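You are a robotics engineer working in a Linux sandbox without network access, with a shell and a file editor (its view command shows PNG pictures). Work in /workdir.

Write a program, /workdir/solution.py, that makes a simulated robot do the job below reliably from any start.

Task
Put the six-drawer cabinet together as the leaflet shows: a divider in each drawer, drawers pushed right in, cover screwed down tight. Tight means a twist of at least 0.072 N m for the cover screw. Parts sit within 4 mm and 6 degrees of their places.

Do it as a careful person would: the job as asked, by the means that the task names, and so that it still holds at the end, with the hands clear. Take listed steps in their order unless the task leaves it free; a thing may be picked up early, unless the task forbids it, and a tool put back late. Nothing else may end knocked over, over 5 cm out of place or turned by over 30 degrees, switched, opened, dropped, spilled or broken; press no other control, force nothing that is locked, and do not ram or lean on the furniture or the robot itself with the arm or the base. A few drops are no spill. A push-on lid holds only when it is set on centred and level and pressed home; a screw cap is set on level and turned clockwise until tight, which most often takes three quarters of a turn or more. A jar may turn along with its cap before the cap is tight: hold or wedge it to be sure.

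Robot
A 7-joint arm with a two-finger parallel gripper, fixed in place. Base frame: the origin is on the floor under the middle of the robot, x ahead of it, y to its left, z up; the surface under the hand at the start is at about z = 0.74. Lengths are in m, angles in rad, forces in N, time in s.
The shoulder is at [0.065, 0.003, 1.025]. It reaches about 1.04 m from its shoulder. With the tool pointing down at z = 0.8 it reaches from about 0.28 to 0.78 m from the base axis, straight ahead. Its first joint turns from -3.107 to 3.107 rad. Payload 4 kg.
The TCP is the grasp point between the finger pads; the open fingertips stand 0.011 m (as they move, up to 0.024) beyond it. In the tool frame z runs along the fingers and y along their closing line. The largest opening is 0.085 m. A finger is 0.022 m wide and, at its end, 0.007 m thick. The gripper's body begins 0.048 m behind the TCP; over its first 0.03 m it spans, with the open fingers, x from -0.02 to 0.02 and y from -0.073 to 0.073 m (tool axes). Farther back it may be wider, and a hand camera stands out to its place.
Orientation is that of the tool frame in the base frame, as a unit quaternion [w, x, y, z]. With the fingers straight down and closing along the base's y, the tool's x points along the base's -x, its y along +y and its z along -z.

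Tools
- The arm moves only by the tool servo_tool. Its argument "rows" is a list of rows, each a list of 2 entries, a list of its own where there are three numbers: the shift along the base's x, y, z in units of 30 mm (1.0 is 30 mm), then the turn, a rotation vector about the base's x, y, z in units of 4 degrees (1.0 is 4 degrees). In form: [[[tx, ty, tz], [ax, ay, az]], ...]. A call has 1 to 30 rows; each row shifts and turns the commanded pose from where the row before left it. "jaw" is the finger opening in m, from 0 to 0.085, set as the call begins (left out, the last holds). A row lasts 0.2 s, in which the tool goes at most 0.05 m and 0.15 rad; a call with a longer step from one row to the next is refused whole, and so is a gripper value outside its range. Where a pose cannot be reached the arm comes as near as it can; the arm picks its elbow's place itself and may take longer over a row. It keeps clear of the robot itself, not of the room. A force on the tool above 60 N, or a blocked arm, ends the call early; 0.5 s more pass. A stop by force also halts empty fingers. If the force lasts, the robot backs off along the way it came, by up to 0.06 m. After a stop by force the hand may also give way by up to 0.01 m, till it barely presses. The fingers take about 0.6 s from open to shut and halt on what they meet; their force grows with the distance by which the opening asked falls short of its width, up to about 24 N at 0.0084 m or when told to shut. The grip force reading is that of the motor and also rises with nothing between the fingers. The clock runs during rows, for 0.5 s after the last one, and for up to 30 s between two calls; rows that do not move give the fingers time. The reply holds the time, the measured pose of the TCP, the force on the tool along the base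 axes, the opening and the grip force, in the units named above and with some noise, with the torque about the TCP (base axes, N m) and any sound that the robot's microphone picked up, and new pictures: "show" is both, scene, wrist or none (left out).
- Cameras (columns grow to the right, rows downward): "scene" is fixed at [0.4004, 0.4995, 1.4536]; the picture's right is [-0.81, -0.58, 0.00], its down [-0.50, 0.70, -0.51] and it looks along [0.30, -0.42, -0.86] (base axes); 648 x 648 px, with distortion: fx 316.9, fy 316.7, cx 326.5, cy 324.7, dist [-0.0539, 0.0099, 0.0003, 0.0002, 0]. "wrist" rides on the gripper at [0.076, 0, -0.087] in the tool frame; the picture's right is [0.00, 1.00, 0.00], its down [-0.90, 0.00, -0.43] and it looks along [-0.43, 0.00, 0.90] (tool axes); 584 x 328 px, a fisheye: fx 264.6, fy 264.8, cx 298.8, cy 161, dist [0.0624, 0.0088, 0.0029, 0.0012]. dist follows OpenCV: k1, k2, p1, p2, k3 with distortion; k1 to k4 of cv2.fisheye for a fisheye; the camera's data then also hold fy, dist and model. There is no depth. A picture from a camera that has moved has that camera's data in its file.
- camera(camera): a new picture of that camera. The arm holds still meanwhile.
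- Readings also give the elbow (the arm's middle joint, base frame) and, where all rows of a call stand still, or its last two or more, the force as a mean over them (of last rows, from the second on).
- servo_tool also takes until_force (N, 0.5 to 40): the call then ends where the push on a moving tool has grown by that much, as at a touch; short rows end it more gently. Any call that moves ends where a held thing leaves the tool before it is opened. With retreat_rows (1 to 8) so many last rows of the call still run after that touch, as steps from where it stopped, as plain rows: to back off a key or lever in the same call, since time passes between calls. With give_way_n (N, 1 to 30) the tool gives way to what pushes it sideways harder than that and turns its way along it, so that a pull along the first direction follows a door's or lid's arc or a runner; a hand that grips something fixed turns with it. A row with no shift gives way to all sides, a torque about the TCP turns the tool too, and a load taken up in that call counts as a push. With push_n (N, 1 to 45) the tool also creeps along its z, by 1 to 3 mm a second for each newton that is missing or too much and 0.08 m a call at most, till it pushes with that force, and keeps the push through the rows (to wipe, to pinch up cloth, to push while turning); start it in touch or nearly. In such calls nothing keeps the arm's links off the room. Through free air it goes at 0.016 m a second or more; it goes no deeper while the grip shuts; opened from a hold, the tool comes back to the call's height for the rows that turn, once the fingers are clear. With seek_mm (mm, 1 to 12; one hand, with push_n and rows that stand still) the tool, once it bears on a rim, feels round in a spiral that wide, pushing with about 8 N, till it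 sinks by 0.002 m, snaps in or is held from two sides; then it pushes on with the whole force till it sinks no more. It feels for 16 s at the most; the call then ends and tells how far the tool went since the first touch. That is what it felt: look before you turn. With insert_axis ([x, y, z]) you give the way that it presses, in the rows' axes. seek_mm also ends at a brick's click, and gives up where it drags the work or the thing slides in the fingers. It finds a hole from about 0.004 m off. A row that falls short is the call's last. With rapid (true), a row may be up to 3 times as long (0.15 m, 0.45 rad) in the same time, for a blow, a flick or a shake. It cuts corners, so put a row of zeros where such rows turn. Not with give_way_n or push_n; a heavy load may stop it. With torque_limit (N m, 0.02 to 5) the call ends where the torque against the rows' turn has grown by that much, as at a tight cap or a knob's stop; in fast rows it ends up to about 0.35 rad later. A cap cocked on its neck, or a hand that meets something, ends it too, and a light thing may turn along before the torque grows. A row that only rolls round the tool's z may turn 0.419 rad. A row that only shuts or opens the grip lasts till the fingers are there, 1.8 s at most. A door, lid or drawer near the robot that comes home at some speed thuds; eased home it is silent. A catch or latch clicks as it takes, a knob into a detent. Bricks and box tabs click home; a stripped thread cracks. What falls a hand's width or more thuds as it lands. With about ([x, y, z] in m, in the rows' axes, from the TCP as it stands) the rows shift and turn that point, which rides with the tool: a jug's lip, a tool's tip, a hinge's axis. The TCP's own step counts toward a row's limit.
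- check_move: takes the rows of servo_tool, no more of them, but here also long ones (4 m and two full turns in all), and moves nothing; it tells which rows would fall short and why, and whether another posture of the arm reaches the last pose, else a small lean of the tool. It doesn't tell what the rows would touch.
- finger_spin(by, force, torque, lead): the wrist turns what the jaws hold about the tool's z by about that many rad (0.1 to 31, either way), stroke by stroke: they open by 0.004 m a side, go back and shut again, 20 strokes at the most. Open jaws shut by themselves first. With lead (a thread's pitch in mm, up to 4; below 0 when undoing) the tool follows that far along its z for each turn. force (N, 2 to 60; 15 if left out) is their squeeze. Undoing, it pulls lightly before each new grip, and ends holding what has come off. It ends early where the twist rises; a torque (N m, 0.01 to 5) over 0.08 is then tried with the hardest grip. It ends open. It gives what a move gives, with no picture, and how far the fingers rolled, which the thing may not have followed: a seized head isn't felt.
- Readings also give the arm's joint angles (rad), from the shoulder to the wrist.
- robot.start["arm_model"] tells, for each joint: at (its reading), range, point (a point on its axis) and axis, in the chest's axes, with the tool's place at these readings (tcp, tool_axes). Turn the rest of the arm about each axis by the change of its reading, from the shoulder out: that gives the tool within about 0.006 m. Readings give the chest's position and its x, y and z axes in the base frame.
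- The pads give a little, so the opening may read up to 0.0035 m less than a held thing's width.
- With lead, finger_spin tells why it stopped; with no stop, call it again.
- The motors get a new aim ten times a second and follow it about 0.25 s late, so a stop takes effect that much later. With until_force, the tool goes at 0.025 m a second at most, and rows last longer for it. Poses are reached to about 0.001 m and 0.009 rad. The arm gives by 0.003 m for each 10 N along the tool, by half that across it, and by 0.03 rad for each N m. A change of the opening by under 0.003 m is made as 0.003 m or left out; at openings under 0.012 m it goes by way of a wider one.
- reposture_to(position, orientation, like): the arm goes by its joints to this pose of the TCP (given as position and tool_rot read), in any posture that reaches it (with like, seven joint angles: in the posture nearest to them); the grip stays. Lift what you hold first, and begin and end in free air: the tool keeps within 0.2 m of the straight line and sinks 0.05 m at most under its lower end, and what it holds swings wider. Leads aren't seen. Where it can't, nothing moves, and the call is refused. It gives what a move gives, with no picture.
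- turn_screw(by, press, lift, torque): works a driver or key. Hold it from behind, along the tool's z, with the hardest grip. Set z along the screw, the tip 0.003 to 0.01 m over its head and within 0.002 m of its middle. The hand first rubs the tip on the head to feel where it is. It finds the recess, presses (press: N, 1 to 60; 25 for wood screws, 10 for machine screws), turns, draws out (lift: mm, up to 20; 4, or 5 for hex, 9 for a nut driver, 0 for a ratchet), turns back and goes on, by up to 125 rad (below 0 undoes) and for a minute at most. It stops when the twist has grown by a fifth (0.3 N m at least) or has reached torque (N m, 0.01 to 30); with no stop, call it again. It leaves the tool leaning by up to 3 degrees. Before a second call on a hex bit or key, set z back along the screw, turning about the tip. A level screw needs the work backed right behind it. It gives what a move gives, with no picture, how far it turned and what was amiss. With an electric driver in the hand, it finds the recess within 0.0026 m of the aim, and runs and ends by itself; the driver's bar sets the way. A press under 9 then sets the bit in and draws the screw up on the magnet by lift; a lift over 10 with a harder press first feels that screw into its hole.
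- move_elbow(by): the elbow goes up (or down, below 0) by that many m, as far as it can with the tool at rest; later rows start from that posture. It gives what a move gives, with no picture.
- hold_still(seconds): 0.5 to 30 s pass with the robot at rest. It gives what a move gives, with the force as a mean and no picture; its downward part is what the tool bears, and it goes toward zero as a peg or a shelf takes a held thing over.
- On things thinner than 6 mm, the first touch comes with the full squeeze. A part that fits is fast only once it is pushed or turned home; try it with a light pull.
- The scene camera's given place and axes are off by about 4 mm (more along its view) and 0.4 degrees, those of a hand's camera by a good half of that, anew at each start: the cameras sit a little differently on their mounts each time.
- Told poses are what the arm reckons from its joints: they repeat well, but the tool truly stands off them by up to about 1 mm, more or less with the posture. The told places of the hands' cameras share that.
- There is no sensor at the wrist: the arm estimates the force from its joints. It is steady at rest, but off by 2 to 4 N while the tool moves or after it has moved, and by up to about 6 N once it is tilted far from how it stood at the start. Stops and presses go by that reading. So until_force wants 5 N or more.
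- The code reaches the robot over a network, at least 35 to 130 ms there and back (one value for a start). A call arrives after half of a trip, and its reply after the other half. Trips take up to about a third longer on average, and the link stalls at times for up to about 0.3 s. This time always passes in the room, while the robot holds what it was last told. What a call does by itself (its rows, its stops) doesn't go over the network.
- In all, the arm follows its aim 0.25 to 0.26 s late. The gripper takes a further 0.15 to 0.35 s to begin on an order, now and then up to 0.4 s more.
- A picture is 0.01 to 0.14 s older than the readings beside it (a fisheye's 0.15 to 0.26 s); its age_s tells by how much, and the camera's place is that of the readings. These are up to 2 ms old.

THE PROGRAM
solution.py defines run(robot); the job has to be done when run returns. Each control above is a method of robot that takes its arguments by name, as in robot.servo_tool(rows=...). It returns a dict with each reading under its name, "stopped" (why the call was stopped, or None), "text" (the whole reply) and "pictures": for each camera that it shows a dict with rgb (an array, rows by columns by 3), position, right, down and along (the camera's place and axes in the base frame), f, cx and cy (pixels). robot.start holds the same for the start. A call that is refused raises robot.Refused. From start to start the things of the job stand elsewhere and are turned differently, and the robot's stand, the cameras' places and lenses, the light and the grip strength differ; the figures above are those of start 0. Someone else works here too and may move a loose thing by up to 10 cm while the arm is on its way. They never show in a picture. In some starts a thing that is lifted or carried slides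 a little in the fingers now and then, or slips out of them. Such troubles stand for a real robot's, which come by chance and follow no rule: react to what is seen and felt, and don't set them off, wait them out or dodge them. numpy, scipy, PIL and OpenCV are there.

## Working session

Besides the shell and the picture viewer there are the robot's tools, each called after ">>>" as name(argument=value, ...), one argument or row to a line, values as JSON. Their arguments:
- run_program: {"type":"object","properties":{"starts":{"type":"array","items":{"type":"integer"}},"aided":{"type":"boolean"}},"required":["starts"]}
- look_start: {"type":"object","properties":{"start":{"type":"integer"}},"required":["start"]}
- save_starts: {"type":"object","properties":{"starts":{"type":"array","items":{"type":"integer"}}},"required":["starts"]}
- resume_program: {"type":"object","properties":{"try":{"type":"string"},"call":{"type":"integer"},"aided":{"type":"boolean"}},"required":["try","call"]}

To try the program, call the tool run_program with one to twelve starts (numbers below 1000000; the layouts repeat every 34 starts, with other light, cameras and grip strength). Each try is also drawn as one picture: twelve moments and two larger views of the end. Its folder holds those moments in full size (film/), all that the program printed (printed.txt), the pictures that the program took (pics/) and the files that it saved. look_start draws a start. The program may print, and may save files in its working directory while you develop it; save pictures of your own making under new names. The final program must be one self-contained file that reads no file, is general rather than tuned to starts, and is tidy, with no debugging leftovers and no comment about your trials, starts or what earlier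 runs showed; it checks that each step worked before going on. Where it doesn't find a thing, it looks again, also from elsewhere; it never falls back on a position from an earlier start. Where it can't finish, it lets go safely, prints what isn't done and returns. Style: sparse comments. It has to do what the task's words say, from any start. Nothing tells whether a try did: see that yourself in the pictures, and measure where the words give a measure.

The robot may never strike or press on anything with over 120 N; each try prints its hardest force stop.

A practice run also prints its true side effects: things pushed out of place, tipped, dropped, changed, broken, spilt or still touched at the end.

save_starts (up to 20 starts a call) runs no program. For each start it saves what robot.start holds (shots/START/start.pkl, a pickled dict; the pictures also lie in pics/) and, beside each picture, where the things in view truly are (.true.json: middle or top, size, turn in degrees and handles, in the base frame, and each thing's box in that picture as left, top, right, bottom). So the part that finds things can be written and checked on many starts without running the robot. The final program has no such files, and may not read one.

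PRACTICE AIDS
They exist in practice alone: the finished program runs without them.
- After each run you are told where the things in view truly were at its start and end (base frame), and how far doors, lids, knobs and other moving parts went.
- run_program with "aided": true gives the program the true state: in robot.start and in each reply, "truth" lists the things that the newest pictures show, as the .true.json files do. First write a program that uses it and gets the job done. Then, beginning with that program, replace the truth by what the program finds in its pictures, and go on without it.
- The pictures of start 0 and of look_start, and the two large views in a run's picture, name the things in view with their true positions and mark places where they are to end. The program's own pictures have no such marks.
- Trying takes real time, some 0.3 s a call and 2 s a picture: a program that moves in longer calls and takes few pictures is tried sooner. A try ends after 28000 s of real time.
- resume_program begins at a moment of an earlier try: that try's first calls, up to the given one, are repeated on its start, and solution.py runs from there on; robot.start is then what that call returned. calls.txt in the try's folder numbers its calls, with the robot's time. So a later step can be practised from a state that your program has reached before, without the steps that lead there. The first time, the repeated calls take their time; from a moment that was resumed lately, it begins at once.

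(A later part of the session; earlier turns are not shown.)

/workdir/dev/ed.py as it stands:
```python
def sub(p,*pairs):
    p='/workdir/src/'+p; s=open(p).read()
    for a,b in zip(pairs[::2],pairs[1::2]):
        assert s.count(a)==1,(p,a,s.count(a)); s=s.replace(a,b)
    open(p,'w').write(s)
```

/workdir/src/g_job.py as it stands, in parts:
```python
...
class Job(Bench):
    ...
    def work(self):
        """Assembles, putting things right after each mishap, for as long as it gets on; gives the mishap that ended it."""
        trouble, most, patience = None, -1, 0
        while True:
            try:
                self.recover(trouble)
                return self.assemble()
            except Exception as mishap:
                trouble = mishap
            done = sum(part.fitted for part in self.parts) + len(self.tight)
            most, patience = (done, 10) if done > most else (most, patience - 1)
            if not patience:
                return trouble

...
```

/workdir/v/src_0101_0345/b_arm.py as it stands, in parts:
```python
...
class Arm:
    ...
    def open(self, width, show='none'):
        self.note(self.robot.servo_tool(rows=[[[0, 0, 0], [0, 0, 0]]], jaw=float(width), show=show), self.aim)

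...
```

```bash
cd /workdir && cat src/f_cell.py
```

```text
# ---------------------------------------------------------------- looking, taking and putting

class Mishap(Exception):
    """A step did not go as meant."""


class Slid(Mishap):
    """A part is not held as planned, but nothing else is amiss."""


def handful(ways, count, *ranks):
    """The cheapest of the ways whose grips suit a stance of each rank, no two of one sort."""
    sorts = {}
    for way in sorted(ways, key=lambda way: way[0]):
        if way[1].sort not in sorts and all(any(way[1].suits(stance, 0) for stance in stances) for stances in ranks):
            sorts[way[1].sort] = way
    return list(sorts.values())[:count]


class Bench:
    """The arm with its camera, and what is known of the things on the table."""

    def __init__(self, robot):
        self.robot, self.arm = robot, Arm(robot)
        self.mount, self.height = MOUNT, 0.74
        self.tone, self.plan, self.room, self.clutter, self.fixtures = None, None, None, None, None
        self.offsets = itertools.cycle((0, 9, -9))
        self.frame, rack, stand = Part('frame'), Part('rack'), Part('stand')
        self.kit = [self.frame, Part('cover')] + [Part(colour + ' drawer') for colour in ('blue', 'yellow') for _ in BAYS]
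        self.kit += [rack, stand, Part('shelf'), Part('back panel', shift(z=0.005), stand)]
        self.kit += [Part('divider', shift(0, y * MM, 0.005), rack) for y in SLOTS]
        self.parts, self.worked = [], np.zeros((0, 1, 2), np.int32)
        self.held, self.hold, self.grip, self.span, self.origin = None, None, None, None, None

    def named(self, name):
        return [part for part in self.parts if part.name == name]

    def near(self, part):
        return [other for other in self.parts if other is not part and np.linalg.norm(other.centre - part.centre) < 0.3]

    def move(self, *goals, **options):
        arrived = self.arm.move(*goals, **options)
        part = self.held
        if part:
            part.move_to(self.arm.tool @ self.hold)
            if self.arm.width < 0.4 * self.span:
                self.held = None
                self.lose(part, 'has slipped out')
        return arrived

    def lose(self, part, why):
        part.rest_on(None)
        part.fallen = True
        raise Mishap('the %s %s' % (part.name, why))

    def go(self, *goals, **options):
        if not self.move(*goals, **options):
            why = self.arm.stopped
            self.move(*self.arm.way_back(), pace=0.02)
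            raise Mishap('the arm was stopped: %s' % why)

    def look(self, *goals, **options):
        self.go(*goals, rest=2, show='wrist', **options)
        return self.view()

    def view(self):
        return View(self.arm.reply, self.mount)

    def route(self, goal):
        """A way over everything on the table; a held part goes no higher than that needs."""
        if not self.held:
            return self.arm.route(goal, lambda T: self.height + 0.22 - T[2, 3])
        points = np.r_[hand(self.grip.width)[1][::5], apply(self.hold, self.held.shape.points[::5])]
        top = max(apply(part.pose, part.shape.corners)[:, 2].max() for part in self.parts if part is not self.held)

        def rise(T):
            need = max(top, self.height + 0.09) + 0.022 - apply(T, points)[:, 2].min()
            while self.clutter.query(apply(shift(z=max(0, need)) @ T, points), distance_upper_bound=0.02)[0].min() < 1:
                need = max(0, need) + 0.02
            return need

        return self.arm.route(goal, rise)

    def camera_at(self, at, yaw, pitch):
        R = turn(z=yaw) @ turn(y=pitch * DEG) @ DOWN
        return self.arm.within_reach(pose(at - R[:3, :3] @ MOUNT[:3, 3]) @ R)

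    def eye_on(self, point, distance, swing=0, pitch=20, above=-8):
        """The tool's pose that shows a point so many degrees above the picture's middle; swing turns it from the easiest side."""
        yaw = np.pi + self.arm.kin.polar(point)[1] + swing * DEG
        along = (turn(z=yaw) @ turn(y=(pitch + above) * DEG) @ DOWN @ MOUNT)[:3, 2]
        T = self.camera_at(point - distance * along, yaw, pitch)
        return T if pitch <= 0 or self.arm.kin.strain(T) < 0.9 else self.eye_on(point, distance, swing, pitch - 5, above)

    def scan(self):
        """Pictures of the whole table from high up, each time from other places."""
        views, offset = [], next(self.offsets)
        for bearing, radius, pitch in [(-35, 0.54, 30), (-10, 0.58, 35), (15, 0.58, 35), (38, 0.6, 37), (60, 0.54, 28),
                                       (65, 0.38, 16), (35, 0.48, 22), (20, 0.36, 15), (0, 0.48, 22), (-25, 0.38, 16)]:
            bearing = (bearing + offset) * DEG
            at = np.r_[self.arm.kin.shoulder[:2] + radius * np.array([np.cos(bearing), np.sin(bearing)]), self.height + 0.4]
            goal = self.camera_at(at, np.pi + bearing, pitch)
            if not views:
                self.straighten(goal)
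            views.append(self.look(goal, jaw=0.085))
        if self.tone is None:
            self.tone = table_tone(views)
        self.plan = Plan(views, self.height, self.tone)

    def straighten(self, goal):
        """Goes to a high pose and brings the elbow up there."""
        if self.arm.tool[2, 3] < self.height + 0.28:
            self.go(*self.route(goal))
        if np.abs(self.arm.joints - self.arm.kin.joints(self.arm.tool))[[0, 2]].max() > 0.5:
            self.arm.reposture(goal)

    def spot(self, shape, T, doubt):
        """Fits a standing shape to the pictures of the plan that show most of it; gives its pose and a score."""
        corners = apply(T, shape.corners)
        views = sorted(self.plan.views, key=lambda view: (-view.shows(corners, self.parts).sum(), gap(view.camera, T)[0]))
        T, share, _ = fit(shape, T, views[:4], doubt, others=self.parts)
        return T, share * min(1, 0.3 + self.plan.bare_round(shape, T))

    def find(self, part):
        """Looks in the plan for a part, with what it bears: first where it was, then wherever its colours show."""
        kind, shape = part.kind, part.whole()
        size, middle = kind.foot[:2, 1] - kind.foot[:2, 0], kind.foot[:2].mean(1)
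        T, score = self.spot(shape, part.pose, slack(5, 5, 0, rz=3)) if part.pose[2, 3] else (None, 0)
        if score < 0.42:
            for place in self.plan.oblongs({rider.kind.colour for rider in part.family()}, kind.levels, size, 6):
                if any(other.shape.covers(apply(inv(other.pose), place[None, :3, 3]))[0] for other in self.parts):
                    continue
                for along, half in itertools.product((0, -0.022, 0.022), [np.eye(4)] + [ABOUT] * (kind.shape is RACK)):
                    if score < 0.52 or half is ABOUT and not along:
                        guess = place @ half @ shift(*np.eye(2)[size.argmax()] * along - middle)
                        T, score = max((T, score), self.spot(shape, guess, slack(14, 14, 0, rz=8)), key=lambda r: r[1])
                if score > 0.52:
                    break
            if score > 0.3 and not kind.even and kind.shape is not RACK and facing(shape, T, self.plan.views, self.parts) < 0:
                T = T @ ABOUT
        if score > 0.33:
            part.move_to(T)
            self.parts += part.family()
        return score

    def examine(self, part, spot, far_views=()):
        """Looks closely for a part that may lie anyhow near a spot; tells whether it is there."""
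        self.parts = [other for other in self.parts if other not in part.family()]
        views = self.eyes_on(spot, 0.13 + np.linalg.norm(part.shape.high - part.shape.low) * 0.8, 4)
        T, merit = locate(part, views, list(far_views), spot, self.height, self.tone, self.parts)
        if merit < 0.5:
            return False
        centre = pose(apply(T, part.shape.centre))
        level = nudge(T, np.r_[0, 0, 0, np.cross(T[:3, :3] @ np.round(T[2, :3]), UP)], centre)
        level = shift(z=self.height - apply(level, part.shape.corners)[:, 2].min()) @ level
        part.fallen = True
        if np.abs(T[2, :3]).max() > 0.98 and np.abs(apply(level - T, part.shape.corners)).max() < 2 * MM:
            T = fit(part.shape, level, views, slack(1.5, 1.5, 0, rz=2), centre, self.parts)[0]
            part.fallen = bool(part.kind.holder) or T[2, 2] < 0.9
        for holder in self.named(part.kind.holder):
            along = apply(inv(holder.pose), centre[:3, 3])[0]
            for seat in (holder.pose @ shift(along) @ seat for seat in SEATS[holder.name]):
                if abs(along) < 0.02 and cKDTree(apply(seat, part.shape.corners)).query(apply(T, part.shape.corners))[0].max() < 0.004:
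                    T, part.fallen = seat, False
                    part.rest_on(holder)
        part.move_to(T)
        self.parts += part.family()
        return True

    def hunt(self, part):
        self.parts = [other for other in self.parts if other not in part.family()]
        self.clutter = self.plan.clutter(self.parts)
        spots = list(self.plan.strays(part, self.parts, self.fixtures or cKDTree([UP]), self.workplace(0.14))[:3])
        if part.fallen:
            spots.insert(1, np.r_[part.centre[:2], self.height + 0.03])
        return any(self.examine(part, spot, self.plan.views) for spot in spots)

    def workplace(self, margin):
        """The cells within the margin of the area where parts have stood."""
        for part in self.parts:
            corners = (apply(part.pose, part.shape.corners)[:, :2] - GRID[0, 0]) / CELL
            self.worked = cv2.convexHull(np.concatenate([self.worked, np.int32(corners[:, None, ::-1])]))
        if not len(self.worked):
            raise Mishap('no part is to be seen')
        outside = cv2.fillConvexPoly(np.ones(GRID.shape[:2], np.uint8), self.worked, 0)
        return cv2.distanceTransform(outside, cv2.DIST_L2, 5) < margin / CELL

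    def survey(self):
        """Locates all parts anew, and calibrates the camera on them whenever the frame has a new place."""
        self.scan()
        fallen = [part for part in self.kit if part.fallen]
        standing = [part for part in self.kit if not part.base and not part.fallen]
        self.parts = [part for part in self.parts if part.root() not in fallen]
        fallen = [part for part in fallen if self.hunt(part)]
        before, self.parts = self.frame.pose, [part for root in fallen for part in root.family()]
        for part in standing:
            self.find(part)
        if self.frame in self.parts and gap(before, self.frame.pose)[0] > 0.01:
            close = [self.look(*self.route(self.eye_on(self.frame.centre, 0.27, swing, pitch)))
                     for swing, pitch in ((-110, 10), (-40, 25), (40, 25), (110, 10))]
            self.mount, self.height = calibrate(self.plan.views + close, self.parts, self.mount, self.height)
            for part in self.parts:
                if part.shape in (FRAME, DRAWER) and part in standing:
                    if facing(part.whole(), part.pose, close + self.plan.views * (part is not self.frame), self.near(part)) < 0:
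                        part.move_to(part.pose @ ABOUT)
            self.plan = Plan(self.plan.views, self.height, self.tone)
            for part in standing:
                if part not in self.parts:
                    self.find(part)
        self.room = ndimage.binary_dilation(self.plan.top, iterations=10) & self.workplace(0.25) | self.workplace(0.1)
        self.room |= np.linalg.norm(GRID - self.arm.kin.shoulder[:2], axis=2) < 0.4
        for part in standing:
            if part not in self.parts and part.kind.grips:
                self.hunt(part)
        self.clutter = self.plan.clutter(self.parts)
        self.fixtures = self.fixtures or self.clutter

    def clash(self, T, width, part=None):
        """How much the hand at this pose would run into parts other than this one, or into space not seen to be free."""
        points = apply(T, hand(width)[1])
        hits, close = sum((contacts(other.shape, inv(other.pose) @ T, width, (-0.8 * MM, 2.5 * MM)) for other in self.parts
                           if other is not part and np.linalg.norm(other.centre - T[:3, 3]) < 0.4), np.zeros(2))
        hits += np.sum((points[:, 2] < self.height - MM) | ~self.room[cells_under(points)])
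        unknown = np.sum(self.clutter.query(points, distance_upper_bound=0.012)[0] < 1)
        return 3 * (hits > 0) + 0.05 * hits + 0.5 * (close > 0) + min(0.02 * close, 0.5) + 0.7 * (unknown > 0) + 0.02 * unknown

    def strain(self, T):
        return max(self.arm.kin.strain(T), self.arm.kin.strain(shift(z=0.06) @ T))

    def eyes_on(self, point, distance, count=2):
        """Clear pictures of a point from different sides, as near as there is room."""
        options, chosen = [], []
        for far, swing, pitch in itertools.product((0, 0.04, 0.08, 0.13), range(-135, 136, 45), (-35, -12, 10)):
            T = self.eye_on(point, distance + far, swing, pitch, 9)
            eye = apply(T, self.mount[:3, 3])
            hidden = any(hides(part.shape.boxes, apply(inv(part.pose), eye), apply(inv(part.pose), [point + 0.005 * UP]))[0]
                         for part in self.parts if part.shape is not SCREW)
            clash = self.clash(shift(z=-0.015) @ T, 0.05)
            cost = 10 * far + 2 * self.arm.kin.strain(T) ** 2 + 2 * hidden + 2 * clash
            if self.arm.kin.strain(T) < 1 and clash < 3:
                options.append((cost + abs(pitch) / 80, unit(eye - point), T))
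        if not options:
            raise Mishap('there is no room to look closely')
        while len(chosen) < count:
            chosen.append(min(options, key=lambda option: option[0]
                              - 3 * min([np.linalg.norm(option[1] - other[1]) for other in chosen], default=0)))
        return [self.look(*self.route(T), jaw=0.05) for T in sorted((option[2] for option in chosen), key=self.arm.kin.winding)]

    def ways_to(self, part, seats):
        """The grips that can bring a part to one of its seats, as (cost, grip, seat)."""
        ways = []
        for grip in part.kind.grips:
            costs = []
            for seat in seats:
                end = seat @ grip.pose
                if part.shape is SCREW:
                    extra = self.clash(end, grip.opening, part)
                else:
                    # From over a side wall the camera would not see into the cabinet.
                    extra = 0.5 * (abs(apply(inv(self.frame.pose) @ end, MOUNT[:3, 3])[0]) > 0.1)
                if self.strain(end) <= 1:
                    costs.append((self.strain(end) + extra + grip.cost + 0.05 * abs(self.arm.kin.joints(end)[6]), grip, seat))
            ways += sorted(costs, key=lambda way: way[0])[:1]
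        return ways

    def choose(self, part, place, ways):
        """The cheapest of the ways for a part that has this pose."""
        options = []
        for cost, grip, end in ways:
            start = place @ grip.pose
            if grip.suits(place, self.height) and self.strain(start) <= 1:
                options.append((cost + self.strain(start) + 0.05 * abs(self.arm.kin.joints(start)[6]), grip, end))
< truncated lines 276-336 >
... DIVIDER else 1, 1.2, 0, rz=1.5)) < 0.4:
            self.lose(part, 'is not in its holder')
        if not part.kind.even and facing(part.shape, part.pose, [view], self.near(part)) < -0.1:
            part.move_to(part.pose @ ABOUT)
            raise Slid('the %s faces the other way' % part.name)

    def take(self, part, grip):
        self.sight(part, grip)
        goal, fine = part.pose @ grip.pose, part.shape is SCREW or part.fallen
        self.go(goal @ shift(z=-0.045), goal @ shift(z=-0.03), pace=0.015)
        if fine:
            view = self.look(goal @ shift(z=-0.006), pace=0.005, until_force=8)
            if part.shape is SCREW:
                self.measure(part.base or part, view, slack(1.5, 1.5, 0.3, rz=2))
            goal = part.pose @ grip.pose
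            self.go(shift(z=0.002) @ goal)
            self.arm.settle(shift(z=0.002) @ goal, [fingertip(grip.width) * UP], 0.5 * MM)
            goal = shift(z=goal[2, 3] - self.arm.tool[2, 3]) @ self.arm.aim
        if not self.move(goal, pace=0.002 if fine else 0.005, rest=1, until_force=8) and gap(goal, self.arm.tool)[0] > 2.5 * MM:
            raise Mishap('the fingers meet something at the %s' % part.name)
        self.arm.open(0, 'wrist')
        view = self.view()
        self.held, self.hold, self.grip, self.span = part, inv(view.tool) @ part.pose, grip, self.arm.width
        self.hold[1, 3] = inv(grip.pose)[1, 3]
        # A screw that is merely to be moved may swing round as the fingers shut.
        least = 0.003 if part.shape is SCREW and grip.sort else max(0.5 * grip.width, grip.width - 0.004)
        try:
            if not least < self.span < grip.width + 0.002:
                raise Mishap('the fingers have missed the %s' % part.name)
            self.measure_held(view, False)
        except Mishap as mishap:
            self.release(part.base)
            part.misses += 1
            if part.kind.grips:
                self.lose(part, 'is not taken')
            raise mishap
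        self.origin = part.base and (part.base, inv(part.base.pose) @ part.pose)
        part.rest_on(None)
        self.go(shift(z=0.035) @ self.arm.aim, pace=0.008)

    def release(self, base):
        self.arm.open(self.grip.opening - 0.003)
        self.held.rest_on(base)
        self.held = None

    def back_off(self, **options):
        return self.look(self.arm.within_reach(self.arm.aim @ shift(z=-0.055)), pace=0.015, **options)

    def slot_in(self, holder, seat):
        """Lowers the held plate into a slot of its holder, feeling for the slot if it bears on the rim."""
        def over(rise):
            return self.tool_for(holder.pose @ shift(z=rise) @ seat)

        def proud():
            return (self.arm.tool - over(0))[2, 3]

        depth = TOPS[holder.name] - apply(seat, self.held.shape.corners)[:, 2].min()
        for attempt in range(3):
            view = self.look(*([] if attempt else self.route(over(depth + 0.045))), over(depth + 0.045))
            self.measure_held(view, False)
            self.measure(holder, view, slack(7, 7, 0.5, rz=3))
            self.measure(holder, self.look(over(depth + 0.017), pace=0.01), slack(2, 2, 0.5, rz=1))
            self.move(over(depth + 0.007), pace=0.005, until_force=8)
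            self.arm.settle(over(depth + 0.007), [self.hold[:3, 3]], 0.4 * MM)
            self.move(shift(z=-depth - 0.008) @ self.arm.aim, pace=0.003, until_force=7)
            if proud() > 0.0025:
                self.move(rest=3, push_n=8, seek_mm=2.5, insert_axis=[0, 0, -1])
            if proud() < 0.7 * depth:
                return
        raise Mishap('the %s does not go into its holder' % self.held.name)

    def put_back(self):
        """Returns a plate to its holder, where it settles level."""
        part, (holder, seat), self.origin = self.held, self.origin, None
        self.slot_in(holder, seat)
        self.release(holder)
        part.move_to(holder.pose @ seat)
        self.back_off()

    def lay_down(self):
        """Lowers whatever the hand holds on to bare table, however it is held."""
        part, goal = self.held, self.arm.aim
        for _, place in self.places(part, len(part.kind.stances) - 1):
            T = pose((apply(place, part.shape.centre) - part.centre) * [1, 1, 0]) @ self.arm.aim
            T = shift(z=self.height + MM - apply(T, hand(self.grip.width)[1])[:, 2].min()) @ T
            if self.strain(T) + self.clash(T, self.grip.opening, part) < 0.8:
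                goal = T
                self.go(*self.route(goal)[:-1])
                break
        self.move(goal, pace=0.005, until_force=6)
        self.release(None)
        part.fallen = True
        self.back_off()

    def tool_for(self, place):
        return place @ inv(self.hold)

    def insert(self, base, seat, depth):
        """Lowers the held part to a seat (a pose on the base) that it enters from so high up."""
        def over(rise, x=0.0, y=0.0):
            return self.tool_for(base.pose @ shift(x, y, rise) @ seat)

        def proud():
            return (apply(part.pose, foot) - apply(base.pose @ seat, foot))[:, 2].max()

        part = self.held
        foot = part.shape.corners[np.argsort(apply(seat, part.shape.corners)[:, 2])[:4]]
        clear = max(depth + 0.035, self.height + 0.104 - (base.pose @ seat)[2, 3] if base.root() is self.frame else 0)
        for attempt, (x, y) in enumerate(np.array([(0, 0), (0, 0), (0, 0.7), (1, 0), (-1, 0), (0, -0.7)]) * MM):
            if part.shape is COVER:
                # The cover hides the frame unless it is turned across it.
                across = min((over(clear) @ turn(z=side * np.pi / 2) for side in (-1, 1)), key=lambda T: abs(self.arm.kin.joints(T)[6]))
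                view = self.look(*([] if attempt else self.route(across)), across)
            else:
                view = self.look(*([] if attempt else self.route(over(clear))), over(clear))
            self.measure_held(view)
            self.measure(base, view, slack(5, 5, 0.5, rz=3))
            view = self.look(over(clear), over(depth + 0.005), pace=0.01, until_force=8)
            self.measure_held(view, part.shape is PANEL)
            if part.shape is not COVER:
                self.measure(base, view, slack(2, 2, 0.5, rz=1.5))
            self.go(over(depth + 0.0025, x, y))
            self.arm.settle(over(depth + 0.0025, x, y), apply(self.hold, foot), 0.55 * MM)
            self.move(shift(z=-min(0.0085, depth + 0.004)) @ self.arm.aim, pace=0.002, until_force=6)
            self.measure_held(self.look(), part.shape is PANEL)
            if proud() < depth - 0.0025:
                # Once in, the panel keeps to the lips behind it, clear of the partitions.
                self.move(over(0.0005, x, y + 0.001 * (part.shape is PANEL)), pace=0.004, until_force=7)
                self.measure_held(self.look(), False)
                if proud() < (0.006 if part.kind.holder else 0.003):
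                    return
            self.go(shift(z=max(0, over(depth + 0.005)[2, 3] - self.arm.aim[2, 3])) @ self.arm.aim, pace=0.008)
        raise Mishap('the %s does not go in' % part.name)

    def set_down(self, place):
        self.measure_held(self.look(*self.route(self.tool_for(shift(z=0.05) @ place))))
        self.go(self.tool_for(shift(z=0.01) @ place), pace=0.005, until_force=8)
        self.move(self.tool_for(shift(z=-0.0005) @ place), pace=0.002, until_force=6)
        part = self.held
        self.release(None)
        part.move_to(place)

    def holder_for(self, part, rank):
        return next(iter(self.named(part.kind.holder)), None) if rank + 1 < len(part.kind.stances) else None

    def free(self, part):
        """The cells of the workplace that nothing but this part takes up."""
        free = (self.plan.share(['table'], [0.003]) > 0.5) | footprint(part.shape, part.pose, 0.012)
        for other in self.parts:
            if other is not part:
                free &= ~footprint(other.shape, other.pose, 0.004)
        return free & self.workplace(0.02) & self.plan.top

    def places(self, part, rank):
        """Free places for a part in the stances of this rank, each after its distance, the nearest first."""
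        holder, stances, found = self.holder_for(part, rank), part.kind.stances[rank], []
        if holder:
            slots = [seat[1, 3] for seat in SEATS[holder.name] if all(gap(holder.pose @ seat, other.pose)[0] > 0.015 for other in holder.load)]
            return [(0, holder.pose @ shift(0, y, TOPS[holder.name]) @ half @ stance)
                    for y in slots for half in (np.eye(4), ABOUT) for stance in stances]
        free = self.free(part)
        xy = np.stack(np.meshgrid(*[np.arange(-36, 37) * CELL] * 2, indexing='ij'), -1)
        step = 2 if part.shape is FRAME else 5
        for stance, swing in itertools.product(stances, np.arange(-12, 12) * 15 * DEG):
            half = np.abs(apply(stance, part.shape.corners)[:, :2]).max(0) + (0.03 if part.shape is SCREW else 0.012)
            yaw = yaw_of(part.pose @ inv(stance)) + swing
            foot = (np.abs(xy @ turn(z=yaw)[:2, :2]) < half).all(2)
            fits = cv2.filter2D(np.float32(~free), -1, np.float32(foot)) < 0.5
            turned = flat(0, 0, self.height, yaw) @ stance
            found += [(np.linalg.norm(at - part.centre[:2]) + 0.05 * abs(swing), shift(*at) @ turned)
                      for at in GRID[::step, ::step][fits[::step, ::step]]]
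        return sorted(found, key=lambda place: place[0])

    def onward(self, part, rank):
        """The ways from the stances of this rank to those of a better one."""
        ends = [place for lower in range(rank) for _, place in self.places(part, lower)[:100]]
        ways = handful([(grip.cost, grip, None) for grip in pinches(part.kind)], 60,
                       part.kind.stances[rank], sum(part.kind.stances[:rank], []))
        return [(cost + min([self.strain(end @ grip.pose) for end in ends if grip.suits(end, self.height)], default=9), grip, None)
                for cost, grip, _ in ways]

    def fetch(self, part, effort):
        """Moves a part to the best stance that one grip can give it, at a place from where going on takes little effort."""
        starts = [self.choose(part, part.pose, [(grip.cost, grip, None)]) for grip in pinches(part.kind)]
        starts = [(cost + 0.3 * part.tries.count(grip.sort), grip, None) for cost, grip, _ in starts if cost < 3]
        for rank, stances in enumerate(part.kind.stances):
            usable, best = handful(starts, 30 if self.holder_for(part, rank) else 8, stances), (9, None, None)
            ways = self.onward(part, rank) if rank and usable else None
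            for far, place in self.places(part, rank)[:4000] if usable else ():
                if 3 * far + usable[0][0] + 0.3 + 0.5 * bool(rank) > best[0]:
                    break
                cost, grip, _ = self.choose(part, place, [way for way in usable if way[0] + 3 * far + 0.3 < best[0]])
                if cost < 4 and cost + 3 * far < best[0]:
                    cost += 3 * far + (self.choose(part, place, ways)[0] if rank else effort(place))
                    best = min(best, (cost, grip, place), key=lambda option: option[0])
            if best[1]:
                part.tries.append(best[1].sort)
                return self.transfer(part, rank, *best[1:])
        if not part.base:
            self.drag(part)
        self.lose(part, 'cannot be taken')

    def drag(self, part):
        """Puts the shut fingers on a part that no grip suits and draws it toward open table."""
        def hindrance(step):
            points = np.concatenate([apply(part.pose, part.shape.skin[::3]) + t * step for t in (0.3, 0.6, 1)])
            hits = sum(inside(other.shape.boxes, apply(inv(other.pose), points), -MM) for other in self.near(part))
            hits = np.mean(hits + (self.clutter.query(points, distance_upper_bound=0.008)[0] < 1))
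            end = part.centre + step
            return 20 * hits - 10 * room[cells_under(end[None])][0] + 10 * max(0.08, abs(self.arm.kin.polar(end)[0] - 0.5))

        room = cv2.distanceTransform(np.uint8(self.free(part)), cv2.DIST_L2, 5) * CELL
        steps = [0.06 * np.array([np.cos(angle), np.sin(angle), 0]) for angle in np.arange(16) * np.pi / 8]
        steps = sorted(((hindrance(step) + 0.3 * part.tries.count(i), i, step) for i, step in enumerate(steps)), key=lambda way: way[0])
        bearing, options = self.arm.kin.polar(part.centre)[1], []
        for at in apply(part.pose, np.r_[[part.shape.centre], part.shape.boxes.mean(2)]):
            column = np.r_[at[:2], self.height] + np.arange(0, 0.2, MM)[:, None] * UP
            top = column[inside(part.shape.boxes, apply(inv(part.pose), column), 0.004)][-1] - 0.004 * UP
            for (cost, i, step), swing, lean in itertools.product(steps[:3], range(-90, 91, 45), (0, 20, 40)):
                T = flat(*top, bearing) @ turn(y=-lean * DEG) @ turn(z=np.pi + swing * DEG) @ DOWN @ shift(z=-fingertip(0))
                clash = max(self.clash(shift(*offset) @ T, 0, part) for offset in (0.03 * UP, 0.002 * UP, 0.002 * UP + step))
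                if clash < 3 and self.strain(T) < 1:
                    options.append((cost + clash + self.strain(T) + lean / 80 + 20 * np.linalg.norm((at - part.centre)[:2]), i, step, T))
        if options:
            _, i, step, T = min(options, key=lambda option: option[0])
            part.tries.append(i)
            self.go(*self.route(shift(z=0.03) @ T), jaw=0)
            self.move(shift(z=-0.004) @ T, pace=0.003, until_force=6)
            self.move(shift(*step) @ self.arm.aim, pace=0.003, push_n=8, insert_axis=[0, 0, -1])
            self.go(shift(z=0.04) @ self.arm.tool, pace=0.01)
            part.move_to(shift(*step) @ part.pose)

    def transfer(self, part, rank, grip, place):
        holder = self.holder_for(part, rank)
        self.take(part, grip)
        if holder:
            seat = inv(holder.pose) @ place
            self.slot_in(holder, seat)
            self.release(None if rank else holder)
        else:
            self.set_down(place)
        part.fallen = bool(rank)
        view = self.back_off(jaw=grip.opening)
        if rank:
            if not self.examine(part, part.centre):
                self.lose(part, 'is not where it was put')
        elif holder:
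            part.move_to(holder.pose @ shift(0, apply(seat, part.shape.centre)[1], 0.005))
        else:
            self.measure(part, view, slack(4, 4, 0.5, rz=3))

    def tidy(self, part):
        """Brings a fallen part back to its proper stance."""
        ways = [(grip.cost, grip, None) for grip in part.kind.grips]
        for _ in range(5):
            if part.fallen:
                self.fetch(part, lambda place: 0 if part.kind.holder else self.choose(part, place, ways)[0])
        if part.fallen:
            raise Mishap('the %s cannot be set upright' % part.name)
```

```bash
cd /workdir && cat src/b_arm.py src/c_parts.py
```

```text
# ---------------------------------------------------------------- the arm

class Kinematics:
    def __init__(self, start):
        model, chest = start['arm_model'], np.array(start['chest axes'], float).T
        self.range = np.array(model['range'])
        self.points = np.array(model['point']) @ chest.T + start['chest position']
        self.axes = unit(np.array(model['axis']) @ chest.T)
        self.tool = pose(chest @ model['tcp'] + start['chest position'], chest @ np.array(model['tool_axes']).T)
        self.shoulder = np.r_[self.points[0, :2], self.points[1, 2]]
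        self.hand = np.linalg.norm(self.tool[:3, 3] - self.points[5])
        self.span = np.linalg.norm(self.points[[3, 5]] - [self.shoulder, self.points[3]], axis=1).sum()

    def polar(self, p):
        d = p[:2] - self.shoulder[:2]
        return np.hypot(*d), np.arctan2(d[1], d[0])

    def spare(self, T):
        """How much farther the arm could stretch at this pose."""
        return self.span - np.linalg.norm(T[:3, 3] - self.hand * T[:3, 2] - self.shoulder)

    def joints(self, T):
        """Joint angles for a pose, with the elbow up."""
        wrist = T[:3, 3] - self.hand * T[:3, 2]
        radius, bearing = self.polar(wrist)
        upper = np.linalg.norm(self.points[3] - self.shoulder)
        fore = self.span - upper
        d = min(np.linalg.norm(wrist - self.shoulder), self.span - 1e-4)
        elbow = np.arccos(np.clip((d * d - upper ** 2 - fore ** 2) / (2 * upper * fore), -1, 1))
        lift = np.arctan2(radius, wrist[2] - self.shoulder[2]) - np.arctan2(fore * np.sin(elbow), upper + fore * np.cos(elbow))
        R = inv(turn(z=bearing) @ turn(y=lift + elbow)) @ T @ turn(z=np.pi)
        return np.array([bearing, lift, 0, elbow, -np.arctan2(R[1, 2], R[0, 2]),
                         np.arccos(np.clip(R[2, 2], -1, 1)), -np.arctan2(R[2, 1], -R[2, 0])])

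    def winding(self, T):
        """How far the tool is turned about its own axis, counted on beyond a half turn."""
        q = self.joints(T)
        back = np.pi * np.round(q[4] / np.pi) * (q[5] < 0.5)
        return q[0] + (q[4] - back) * np.cos(q[5]) + wrap(q[6] + back)

    def strain(self, T):
        """Grows from zero as a pose nears the arm's limits; over 1 it is hardly within reach."""
        q = self.joints(T)
        margin = np.minimum(q - self.range[:, 0], self.range[:, 1] - q)
        return max(0, 1 - (self.spare(T) - 0.008) / 0.03, 1 - margin[[1, 3, 5]].min() / 0.25, 1.1 - margin[6] / 0.6,
                   1.5 - q[5] / 0.35, (abs(q[4]) - 1.4) / 0.6)


def lean_and_yaw(T):
    """A tool's orientation as a yaw from DOWN and a lean that follows it."""
    axis = np.cross(-UP, T[:3, 2])
    lean = unit(axis) * np.arctan2(np.linalg.norm(axis), -T[2, 2])
    return lean, yaw_of(turn(*-lean) @ T @ DOWN)


def tool_pose(at, yaw, lean=(0, 0, 0)):
    return pose(at) @ turn(*lean) @ turn(z=yaw) @ DOWN


class Arm:
    def __init__(self, robot):
        self.robot, self.kin, self.path = robot, Kinematics(robot.start), []
        self.note(robot.start)

    def note(self, reply, aim=None, free=False):
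        """Takes in a reply. Rows go on from the commanded pose, which the measured one scatters about."""
        w, x, y, z = reply['tool_rot']
        self.tool = pose(reply['position'], Rotation.from_quat([x, y, z, w]).as_matrix())
        if aim is None or reply['stopped'] or gap(aim, self.tool)[0] > 6 * MM or gap(aim, self.tool)[1] > 3 * DEG:
            self.aim, self.readings = self.tool, 1
        elif not free:
            self.aim = aim
        else:
            self.readings = min(self.readings + 1, 6)
            self.aim = nudge(aim, np.r_[apply(inv(aim), self.tool[:3, 3]), rotvec(inv(aim) @ self.tool)] / self.readings, aim)
        self.joints, self.force = np.array(reply['joint angles']), np.array(reply['force'])
        self.width, self.stopped, self.reply = reply['width'], reply['stopped'], reply
        return reply

    def between(self, A, B, pace, spin):
        """Poses on the way from A to B; the wrist turns the way that its last joint allows."""
        (lean_a, yaw_a), (lean_b, yaw_b) = lean_and_yaw(A), lean_and_yaw(B)
        sweep = wrap(yaw_b - yaw_a)
        if abs(sweep) > 0.3:
            needed = self.kin.winding(B) - self.kin.winding(A)
            if gap(A, self.aim)[1] < DEG:
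                needed -= 2 * np.pi * np.round((self.joints[6] - self.kin.joints(A)[6]) / (2 * np.pi))
            sweep = needed + wrap(sweep - needed)
        count = int(max(np.linalg.norm(B[:3, 3] - A[:3, 3]) / pace,
                        np.hypot(sweep, np.linalg.norm(lean_b - lean_a)) / spin)) + 1
        return [tool_pose(A[:3, 3] + t * (B[:3, 3] - A[:3, 3]), yaw_a + t * sweep, lean_a + t * (lean_b - lean_a))
                for t in np.arange(1, count + 1) / count]

    def move(self, *goals, pace=0.04, spin=0.11, rest=0, show='none', **options):
        """Goes through the poses in straight lines; False if the arm was stopped on the way."""
        path = [self.aim]
        for goal in goals:
            path += self.between(path[-1], goal, pace, spin)
        self.path = path = path + path[-1:] * rest
        rows = [[((B[:3, 3] - A[:3, 3]) / 0.03).tolist(), (rotvec(B @ inv(A)) / (4 * DEG)).tolist()]
                for A, B in zip(path, path[1:])]
        for i in range(0, len(rows), 30):
            reply = self.robot.servo_tool(rows=rows[i:i + 30], show=show if i + 30 >= len(rows) else 'none', **options)
            end = path[min(i + 30, len(rows))]
            self.note(reply, end, bool(goals) and 'until_force' not in options)
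            if not self.stopped and (gap(end, self.tool)[0] > 8 * MM or gap(end, self.tool)[1] > 4 * DEG):
                self.stopped = 'it fell short'
            if self.stopped:
                return False
        return True

    def way_back(self):
        """The last few poses that the tool has passed, the latest first."""
        passed = np.argmin([np.dot(gap(T, self.tool), (1, 0.2)) for T in self.path])
        return self.path[max(0, passed - 4):passed][::-1]

    def settle(self, goal, points, tolerance):
        """The joints move in small jumps: eases the pose on till points that ride with the tool stand near their aims."""
        for _ in range(10):
            if np.linalg.norm((apply(goal, points) - apply(self.tool, points))[:, :2], axis=1).max() < tolerance:
                break
            step = np.r_[apply(inv(self.tool), goal[:3, 3]), rotvec(inv(self.tool) @ goal)]
            self.move(nudge(self.aim, 0.3 * step, self.aim))

    def reposture(self, T):
        x, y, z, w = Rotation.from_matrix(T[:3, :3]).as_quat().tolist()
        self.note(self.robot.reposture_to(position=T[:3, 3].tolist(), orientation=[w, x, y, z],
                                          like=self.kin.joints(T).tolist()))

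    def open(self, width, show='none'):
        self.note(self.robot.servo_tool(rows=[[[0, 0, 0], [0, 0, 0]]], jaw=float(width), show=show), self.aim)

    def within_reach(self, T):
        """The pose, drawn toward the shoulder as far as the arm needs."""
        while self.kin.polar(T[:3, 3])[0] > 0.2 and (self.kin.spare(T) < 0.012 or self.kin.joints(T)[5] > self.kin.range[5, 1] - 0.08):
            T = pose(0.004 * unit((self.kin.shoulder - T[:3, 3]) * [1, 1, 0])) @ T
        return T

    def route(self, goal, rise):
        """Poses that lead up, round the shoulder and over to the goal; rise tells how far a pose is too low."""
        def raised(T):
            return self.within_reach(shift(z=max(0, rise(T))) @ T)

        above = [raised(self.aim), raised(goal)]
        (radius_a, bearing_a), (radius_b, bearing_b) = (self.kin.polar(T[:3, 3]) for T in above)
        steps = self.between(*above, 0.03, 0.1)
        for i, T in enumerate(steps[:-1], 1):
            t = i / len(steps)
            radius = radius_a + t * (radius_b - radius_a)
            radius -= max(0, radius - 0.55) * min(1, abs(bearing_b - bearing_a) / 0.6) * np.sin(np.pi * t)
            bearing = bearing_a + t * (bearing_b - bearing_a)
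            T[:2, 3] = self.kin.shoulder[:2] + radius * np.array([np.cos(bearing), np.sin(bearing)])
        return above[:1] + [raised(T) for T in steps] + [goal]


# ---------------------------------------------------------------- the parts (mm, origin at the middle of the foot)

BAYS = (-0.057, 0.0, 0.057)
DRAWER_HOME = -0.0003
SLOTS = [(i - 2.5) * 34 for i in range(6)]
LANDS = [-102.6] + [y + side for y in SLOTS for side in (-2.2, 2.2)] + [102.6]

FRAME = Shape([[-100, 100, -57.8, 57.8, 4, 15.6]]
              + mirrored([[87.9, 100, -57.8, 57.8, 15.6, 88], [84.25, 87.9, -54.5, 48.5, 15.6, 49.8],
                          [27.2, 29.9, -53.75, 48.3, 15.6, 49.8]])
              + mirrored([[84.25, 87.9, 54.5, 57.8, 15.6, 88]], 'xy'),
              rings=[(x, 0, 88, 2.67) for x in (-94, 94)], hidden=mirrored([[92, 96, 38, 42, 88, 92]], 'xy'))
COVER = Shape([[-100, 100, -58, 58, 2, 7]], rings=[(x, y, 7, 2.65) for x in (-94, 94) for y in (-40, 0, 40)],
              hidden=[[-52, 52, -6, 6, 7, 44], [-80, 80, -45, 45, 0, 2]])
SHELF = Shape([[-87, 87, -51, 51, 0, 3.5]] + mirrored([[27.2, 29.9, -51, 51, 3.5, 36.8], [84.4, 87, -51, 51, 3.5, 36.8]]))
PANEL = Shape([[-87, 87, -1.8, 1.8, 0, 71]], step=5)
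STAND = Shape([[-70, 70, -19.8, 19.8, 0, 5]] + mirrored([[-70, 70, 2.2, 19.8, 5, 20]], 'y'))
DRAWER = Shape([[-26, 26, -50, 50, 0, 3.3], [-11, 11, -63, -50, 4, 13.5]] + mirrored([[23.4, 26, -50, 50, 3.3, 32]])
               + mirrored([[-23.4, 23.4, 47.4, 50, 3.3, 32]], 'y'), hidden=mirrored([[20.5, 23.4, 2, 4.5, 3.3, 30]], 'xy'))
DIVIDER = Shape([[-22.5, 22.5, -1.5, 1.5, 0, 27]], step=3)
RACK = Shape([[-29.8, 29.8, -102.6, 102.6, 0, 5], [-29.8, 29.8, 102.6, 145, 0, 12.9]]
             + [[-29.8, 29.8, a, b, 5, 13.6] for a, b in zip(LANDS[::2], LANDS[1::2])])
SCREW = Turned([(2.1, 0, 13.5), (4.15, 13.5, 17.5)])
HEAD = Turned([(4.15, 0, 0)])
PADS = Lines([[(-10.9, 42.6, -22), (-10.9, 42.6, 5)], [(-6, 42.6, 11), (6, 42.6, 11)], [(11, 45.5, 7.3), (11, 48, 7.3)],
              [(11, 44.1, -22), (11, 44.1, 5)], [(11, 49.2, -22), (11, 49.2, 5)], [(11, 45.5, -26.4), (11, 48, -26.4)]])


def fingertip(width):
    """How far the fingertips stand beyond the TCP."""
    return 0.0242 - 0.05715 * (1 - np.sqrt(1 - (width / 0.1143 - 0.087) ** 2))


def finger_boxes(width):
    half, tip = width * 500, fingertip(width) / MM
    boxes = mirrored([[-11.5, 11.5, half - 0.5, half + 8, tip - 38, tip + 0.5],
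                      [-14, 14, half + 2, half + 17, tip - 48, tip - 22],
                      [-20, 20, 0.6 * half, half + 30, -48, tip - 42]], 'y') + [[-22, 22, -73, 73, -80, -48]]
    return np.array(boxes).reshape(-1, 3, 2) * MM


@functools.cache
def hand(width):
    """Boxes round the fingers, the gripper's body, the camera and the wrist, and points all over them."""
    rear = np.array([[-42, 42, -48, 48, -170, -85], [42, 102, -40, 40, -130, -78], [-42, 42, -42, 42, -350, -190]])
    boxes = np.concatenate([finger_boxes(width), rear.reshape(-1, 3, 2) * MM])
    spots = [[np.linspace(a, b, 2 + int((b - a) / (0.007 - 0.12 * min(0, box[2, 1])))) for a, b in box] for box in boxes]
    return boxes, np.concatenate([list(itertools.product(*axes)) for axes in spots])


def contacts(shape, T, width, margins):
    """For each margin, how many points of a shape and of the hand, at pose T in its frame, are that near the other."""
    boxes, points = hand(width)
    points = apply(T, points)
    points = points[inside(np.c_[shape.low, shape.high][None], points, 0.015)]
    edges = apply(inv(T), shape.skin) if len(points) else points
    return np.array([inside(shape.boxes, points, margin).sum() + inside(boxes, edges, margin).sum() for margin in margins])


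class Grip:
    """A pinch: the fingertips' pose in a part's frame, the thickness there, and what speaks against it."""

    def __init__(self, tip, width, cost, sort=None):
        self.width, self.opening, self.cost, self.sort = width, min(width + 0.015, 0.085), cost, sort
        self.pose = tip @ shift(z=-fingertip(width))

    def suits(self, place, floor):
        """Whether the hand comes from above and clears the floor when the part has this pose."""
        T = place @ self.pose
        return T[2, 2] < -0.4 and (hand(self.width)[1] @ T[2, :3]).min() + T[2, 3] > floor - 0.7 * MM


def grips(at, yaws, thick, leans=(0,)):
    """Pinches from above with the fingertips at a point (mm), leaning about the closing line."""
    return [Grip(flat(*np.array(at) * MM, yaw * DEG) @ turn(y=lean * DEG) @ DOWN, thick * MM, abs(lean) / 25)
            for yaw in yaws for lean in leans]


@functools.cache
def pinches(kind):
    """Grips from all round across each of a kind's bars: deep, shallow, or with the tips flush with a far face."""
    found = []
    for bar, (axis, box, *skew) in enumerate(kind.bars):
        box, frame = np.reshape(box, (3, 2)) * MM, turn(z=sum(skew) * DEG) @ kind.bar_frame
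        across, *plane = np.roll(np.eye(3), -'xyz'.index(axis), 0)
        half, plane = np.ptp(box, axis=1) / 2, np.array(plane)
        face = np.array(list(itertools.product(np.arange(-29, 30, 2) / 30, repeat=2))) @ (plane * half)
        for angle in range(0, 360, 15):
            z = np.array([np.cos(angle * DEG), np.sin(angle * DEG)]) @ plane
            x = np.cross(across, z)
            for side in np.linspace(-1, 1, 11) * max((face @ x).max(), 0.018):
                strip = face[np.abs(face @ x - side) < 0.0105] @ z
                if not len(strip):
                    continue
                flush = [(abs(n) @ half - 0.0003 - side * (n @ x) - 0.011 * abs(n @ x)) / (n @ z)
                         for n in np.r_[plane, -plane] if n @ z > 0.3]
                for depth in {round(min(d, strip.min() + 0.016), 4) for d in flush + [1, strip.min() + 0.007]}:
                    area = np.sum(strip < depth) * np.prod(plane @ half) / (15 * MM) ** 2
                    tip = pose(box.mean(1) + side * x + depth * z, np.c_[x, across, z])
                    lever = np.linalg.norm(plane @ (tip[:3, 3] - apply(frame, kind.shape.centre)))
                    for back in (0, 1) if area > 3 else ():
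                        cost = 1.2 / np.sqrt(area) + kind.heft * lever + abs(sum(skew)) / 150
                        found.append(Grip(inv(frame) @ tip @ turn(z=back * np.pi), 2 * half @ across, cost, (bar, angle, back)))
    return [grip for grip in found if kind.shape is SCREW
            or not any(contacts(kind.shape, grip.pose, width, [0]) for width in (grip.opening, grip.width + 0.0015))]


def resting(shape, *turns, sunk=0.0):
    """The shape after each of these turns (degrees about x and y), on the level z = 0 with its centre over the origin."""
    turns = [turn(x * DEG, y * DEG) for x, y in turns]
    return [shift(*-apply(R, shape.centre)[:2], -apply(R, shape.corners)[:, 2].min() - sunk) @ R for R in turns]


class Kind:
    """What a part looks like from above, how it is held to fit it, where else it can be pinched, and how it can rest.

    The stances come in ranks, the proper one first; those that are sunk stand in a slot of the holder.
    """

    def __init__(self, shape, colour, levels=(), holds=(), bars=(), stances=None, even=True, holder=None, heft=6):
        self.shape, self.colour, self.levels, self.grips, self.bars = shape, colour, levels, holds, bars
        self.even, self.holder, self.heft = even, holder, heft
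        self.foot = shape.boxes[0] if shape is DRAWER else np.c_[shape.low, shape.high]
        self.stances = stances or [[np.eye(4)]]
        self.bar_frame = LYING if shape is SCREW else np.eye(4)


def drawer_kind(colour):
    bars = [('x', [-26, 26, -50, 50, 0, 32]), ('z', [-26, 26, -50, 50, 0, 32]), ('x', [-11, 11, -63, -50, 4, 13.5])]
    bars += [('x', wall) for wall in mirrored([[23.4, 26, -50, 50, 0, 32]])]
    bars += [('y', wall) for wall in mirrored([[-26, 26, 47.4, 50, 0, 32]], 'y')]
    return Kind(DRAWER, colour, (0.003, 0.028), grips((0, -48.7, 18), (0, 180), 2.6), bars,
                [[np.eye(4)], resting(DRAWER, (0, 90), (0, -90), (-90, 0)), resting(DRAWER, (180, 0))], even=False)


SLIGHT = range(-20, 21, 10)
LYING = shift(-0.0087, 0, 0.0021) @ turn(y=81 * DEG)
KINDS = {
    'frame': Kind(FRAME, 'teal', (0.015, 0.045), bars=[('x', [-29.9, 29.9, -40, 40, 15.6, 49.8])], even=False, heft=40),
    'cover': Kind(COVER, 'teal', (0.005,), grips((0, 0, 26), (0, 180), 12, SLIGHT),
                  [('y', [-50, 50, -6, 6, 20, 44]), ('z', [-100, 100, -58, 58, 2, 7])], heft=15),
    'blue drawer': drawer_kind('blue'),
    'yellow drawer': drawer_kind('yellow'),
    'rack': Kind(RACK, 'wood', (0.003, 0.015), even=False),
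    'stand': Kind(STAND, 'wood', (0.003, 0.015)),
    'shelf': Kind(SHELF, 'grey', (0.003, 0.015), grips((0, 0, 15), (90, 270), 59.8, SLIGHT),
                  [('x', [a, b, -51, 51, 0, 36.8]) for a, b in ((-29.9, 29.9), (27.2, 29.9), (-29.9, -27.2), (84.4, 87), (-87, -84.4))],
                  [[np.eye(4)], resting(SHELF, (90, 0), (-90, 0)), resting(SHELF, (180, 0))], heft=12),
    # The panel is held off its middle, so that the camera looks down past one end.
    'back panel': Kind(PANEL, 'wood', (),
                       [grips((side * max(0, 22 + 2.1 * lean), 0, 48), [90 + side * 90], 3.6, [lean])[0]
                        for side in (-1, 1) for lean in SLIGHT],
                       [(axis, [-87, 87, -1.8, 1.8, 0, 71]) for axis in 'yz'],
                       [resting(PANEL, (0, 0), (180, 0), sunk=0.014), resting(PANEL, (0, 90), (0, -90), sunk=0.014),
                        resting(PANEL, (90, 0), (-90, 0))], holder='stand', heft=12),
    'divider': Kind(DIVIDER, 'grey', (), grips((0, 0, 13), (0, 180), 3), [(axis, [-22.5, 22.5, -1.5, 1.5, 0, 27]) for axis in 'xyz'],
                    [resting(DIVIDER, (0, 0), (180, 0), sunk=0.0055), resting(DIVIDER, (90, 0), (-90, 0))], holder='rack'),
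    # A lying screw is taken by its head between the pads' corners, which leaves its tip free.
    'screw': Kind(SCREW, 'grey', (), grips((0, 0, 12.5), range(0, 360, 30), 8.5) + grips((-6.7, 0, 10.6), [0], 8.5, [-18]),
                  [('y', [4, 9, -4.25, 4.25, 0, 6.5])] + [('y', [-4, 4, -8.5, 8.5, 0, 4.2], skew) for skew in (-35, 35, -60, 60)],
                  [[LYING]]),
}
SEATS = {'stand': [shift(z=0.005)], 'rack': [shift(0, y * MM, 0.005) for y in SLOTS]}
TOPS = {'stand': 0.02, 'rack': 0.0136, 'cover': 0.007}


class Part:
    def __init__(self, name, place=np.eye(4), base=None):
        self.name, self.kind, self.shape, self.pose = name, KINDS[name], KINDS[name].shape, place
        self.base, self.load = None, []
        self.fallen, self.misses, self.tries = False, 0, []
        self.rest_on(base)

    def move_to(self, place):
        for part in self.load:
            part.move_to(place @ inv(self.pose) @ part.pose)
        self.pose = place

    def rest_on(self, base):
        if self.base:
            self.base.load.remove(self)
        self.base = base
        if base:
            base.load.append(self)

    def root(self):
        return self.base.root() if self.base else self

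    def family(self):
        return [self] + [part for rider in self.load for part in rider.family()]

    def whole(self):
        shape = self.shape
        for part in self.family()[1:]:
            if part.shape is not SCREW:
                shape = shape.bearing(part.shape, inv(self.pose) @ part.pose)
        return shape

    @property
    def fitted(self):
        return self.base is not None and self.base.name not in SEATS

    @property
    def centre(self):
        return apply(self.pose, self.shape.centre)
```

```bash
cd /workdir && sed -n 274,340p src/f_cell.py; cat dev/calls.py; ls runs | tail -5; ls runs/034_start13; head -c 900 runs/034_start13/calls.txt; free -m
```

```text
                options.append((cost + self.strain(start) + 0.05 * abs(self.arm.kin.joints(start)[6]), grip, end))
        best = np.inf, None, None
        for cost, grip, end in sorted(options, key=lambda option: option[0]):
            if cost < best[0]:
                start = place @ grip.pose
                cost += max(self.clash(T, grip.opening, part) for T in (start, start @ shift(z=-0.055), shift(z=0.05) @ start))
                best = min(best, (cost, grip, end), key=lambda option: option[0])
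        return best

    def measure(self, part, view, doubt):
        """Fits a standing part to a picture, first as one with all that it is joined to."""
        root = part.root()
        others = [other for other in self.near(root) if other.root() is not root]
        if root.shape is SCREW and doubt[0] > 2 * MM:
            root.move_to(lying_screw([view], np.r_[root.centre[:2], root.pose[2, 3] - LYING[2, 3]])[0])
            doubt = slack(1, 1, 0, rz=3)
        T, share, count = fit(root.whole(), root.pose, [view], doubt, pose(root.centre), others)
        if share < 0.35 or count < 12:
            root.misses += 1
            if root.misses % 2 == 0 and (root.kind.grips or root.shape is STAND and root.load):
                self.lose((root.load or [root])[0], 'is not where it was')
            raise Mishap('the %s is not where it was' % root.name)
        root.move_to(T)
        if root.load:
            self.refine(part, view, slack(1, 1, 0, rz=0.7))

    def refine(self, part, view, doubt):
        T, share, count = fit(part.shape, part.pose, [view], doubt, others=self.near(part))
        if share > 0.4 and count > 15:
            part.move_to(T)
        return share

    def measure_held(self, view, ends=True):
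        part, grip = self.held, self.grip
        pivot, edge_on = view.tool @ shift(z=fingertip(grip.width) - 0.008), part.kind.holder and grip.width < 0.004
        if grip.sort and (edge_on or part.shape is SCREW):
            return
        if edge_on or part.shape is SCREW:
            doubt = slack(0, 1, 0, 0.3, 0, 0.8) if edge_on else slack(1.5, 0.7, 0.5, 1.5, 3)
            T, share, count = fit(part.shape, view.tool @ self.hold, [view], doubt, pivot, self.near(part))
        else:
            T, share, count = fit_held(part.shape, view.tool @ self.hold, view, pivot, self.near(part))
        if share < 0.3 and count > 12:
            raise Mishap('the %s is not in the hand as meant' % part.name)
        if edge_on and ends and abs(plate_end(part, T, view, self.tone)) > 2 * MM:
            raise Slid('the %s has slid in the fingers' % part.name)
        self.hold = inv(view.tool) @ T
        part.move_to(T)

    def sight(self, part, grip):
        """Goes over a part and makes sure of its pose from there."""
        aside = 0.03 if part.kind.holder and part.base else 0
        if aside and part.shape is PANEL:
            views = self.eyes_on(part.centre, 0.22, 3)
            self.measure(part.base, views[-1], slack(7, 7, 0.5, rz=3))
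            part.move_to(fit(PANEL, part.pose, views, slack(12, 1, 0, 1.5, 0, 1), others=self.near(part))[0])
        view = self.look(*self.route(self.arm.within_reach(part.pose @ grip.pose @ shift(0, aside, -0.055))), jaw=grip.opening)
        if part.fallen:
            self.refine(part, view, slack(0.5, 0.5, 0.5, 0.3, 0.3, 0.3))
            return
        self.measure(part.base or part, view, slack(7, 7, 0.5, rz=3))
        if part.base and self.refine(part, view, slack(8 if part.shape is DIVIDER else 1, 1.2, 0, rz=1.5)) < 0.4:
            self.lose(part, 'is not in its holder')
        if not part.kind.even and facing(part.shape, part.pose, [view], self.near(part)) < -0.1:
            part.move_to(part.pose @ ABOUT)
            raise Slid('the %s faces the other way' % part.name)

exec(open('/workdir/dev/fv.py').read())
load(sys.argv[1]); a,b=int(sys.argv[2]),int(sys.argv[3])
for e in LOG:
    if e[0]=='call' and a<=e[1]<=b:
        k=dict(e[3]); n=len(k.pop('rows',[])); r=e[4]
        print(e[1],e[2],n,k,'t%.1f'%r['time'],np.array(r['position'])*1e3-[0,0,740],'w%.1f'%(r['width']*1e3),'g%.0f'%r['grasp_force'],r['force'],(r['stopped'] or '')[:70])
033_start8
034_start11
034_start12
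034_start13
034_start14
calls.txt
film
film.png
log.pkl
log.txt
pics
printed.txt
solution.py
1 7.3 s servo_tool
2 9.4 s servo_tool
3 12.3 s servo_tool
4 14.8 s servo_tool
5 17.1 s servo_tool
6 19.3 s servo_tool
7 21.4 s servo_tool
8 23.6 s servo_tool
9 25.6 s servo_tool
10 27.8 s servo_tool
11 29.8 s servo_tool
12 49.9 s servo_tool
13 53.9 s servo_tool
14 58.6 s servo_tool
15 62.6 s servo_tool
16 74.5 s servo_tool
17 78.3 s servo_tool
18 82.4 s servo_tool
19 89.0 s servo_tool
20 90.2 s servo_tool
21 97.0 s servo_tool
22 99.0 s servo_tool
23 100.7 s servo_tool
24 102.8 s servo_tool
25 104.0 s servo_tool
26 105.6 s servo_tool
27 110.8 s servo_tool
28 112.3 s servo_tool
29 113.5 s servo_tool
30 114.7 s servo_tool
31 117.7 s servo_tool
32 120.2 s reposture_to
33 121.4 s servo_tool
34 123.7 s servo_tool
35 126.1 s servo_tool
36 128.4 s servo_tool
37 130.6 s servo_tool
38 132.7 s servo_tool
39 134.9 s servo_tool
40 136.9 s servo_tool
41 138.9 s servo_tool
42 141.0 s servo_tool
43 149.               total        used        free      shared  buff/cache   available
Mem:            3984         298        3774          13          71        3686
Swap:              0           0           0
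```

```bash
cd /workdir && python - <<'E'
exec(open('dev/ed.py').read())
sub('g_job.py', "                trouble = mishap\n", "                trouble = mishap.with_traceback(None)\n")
E
./build.sh final
```

```text
1952 solution.py
```

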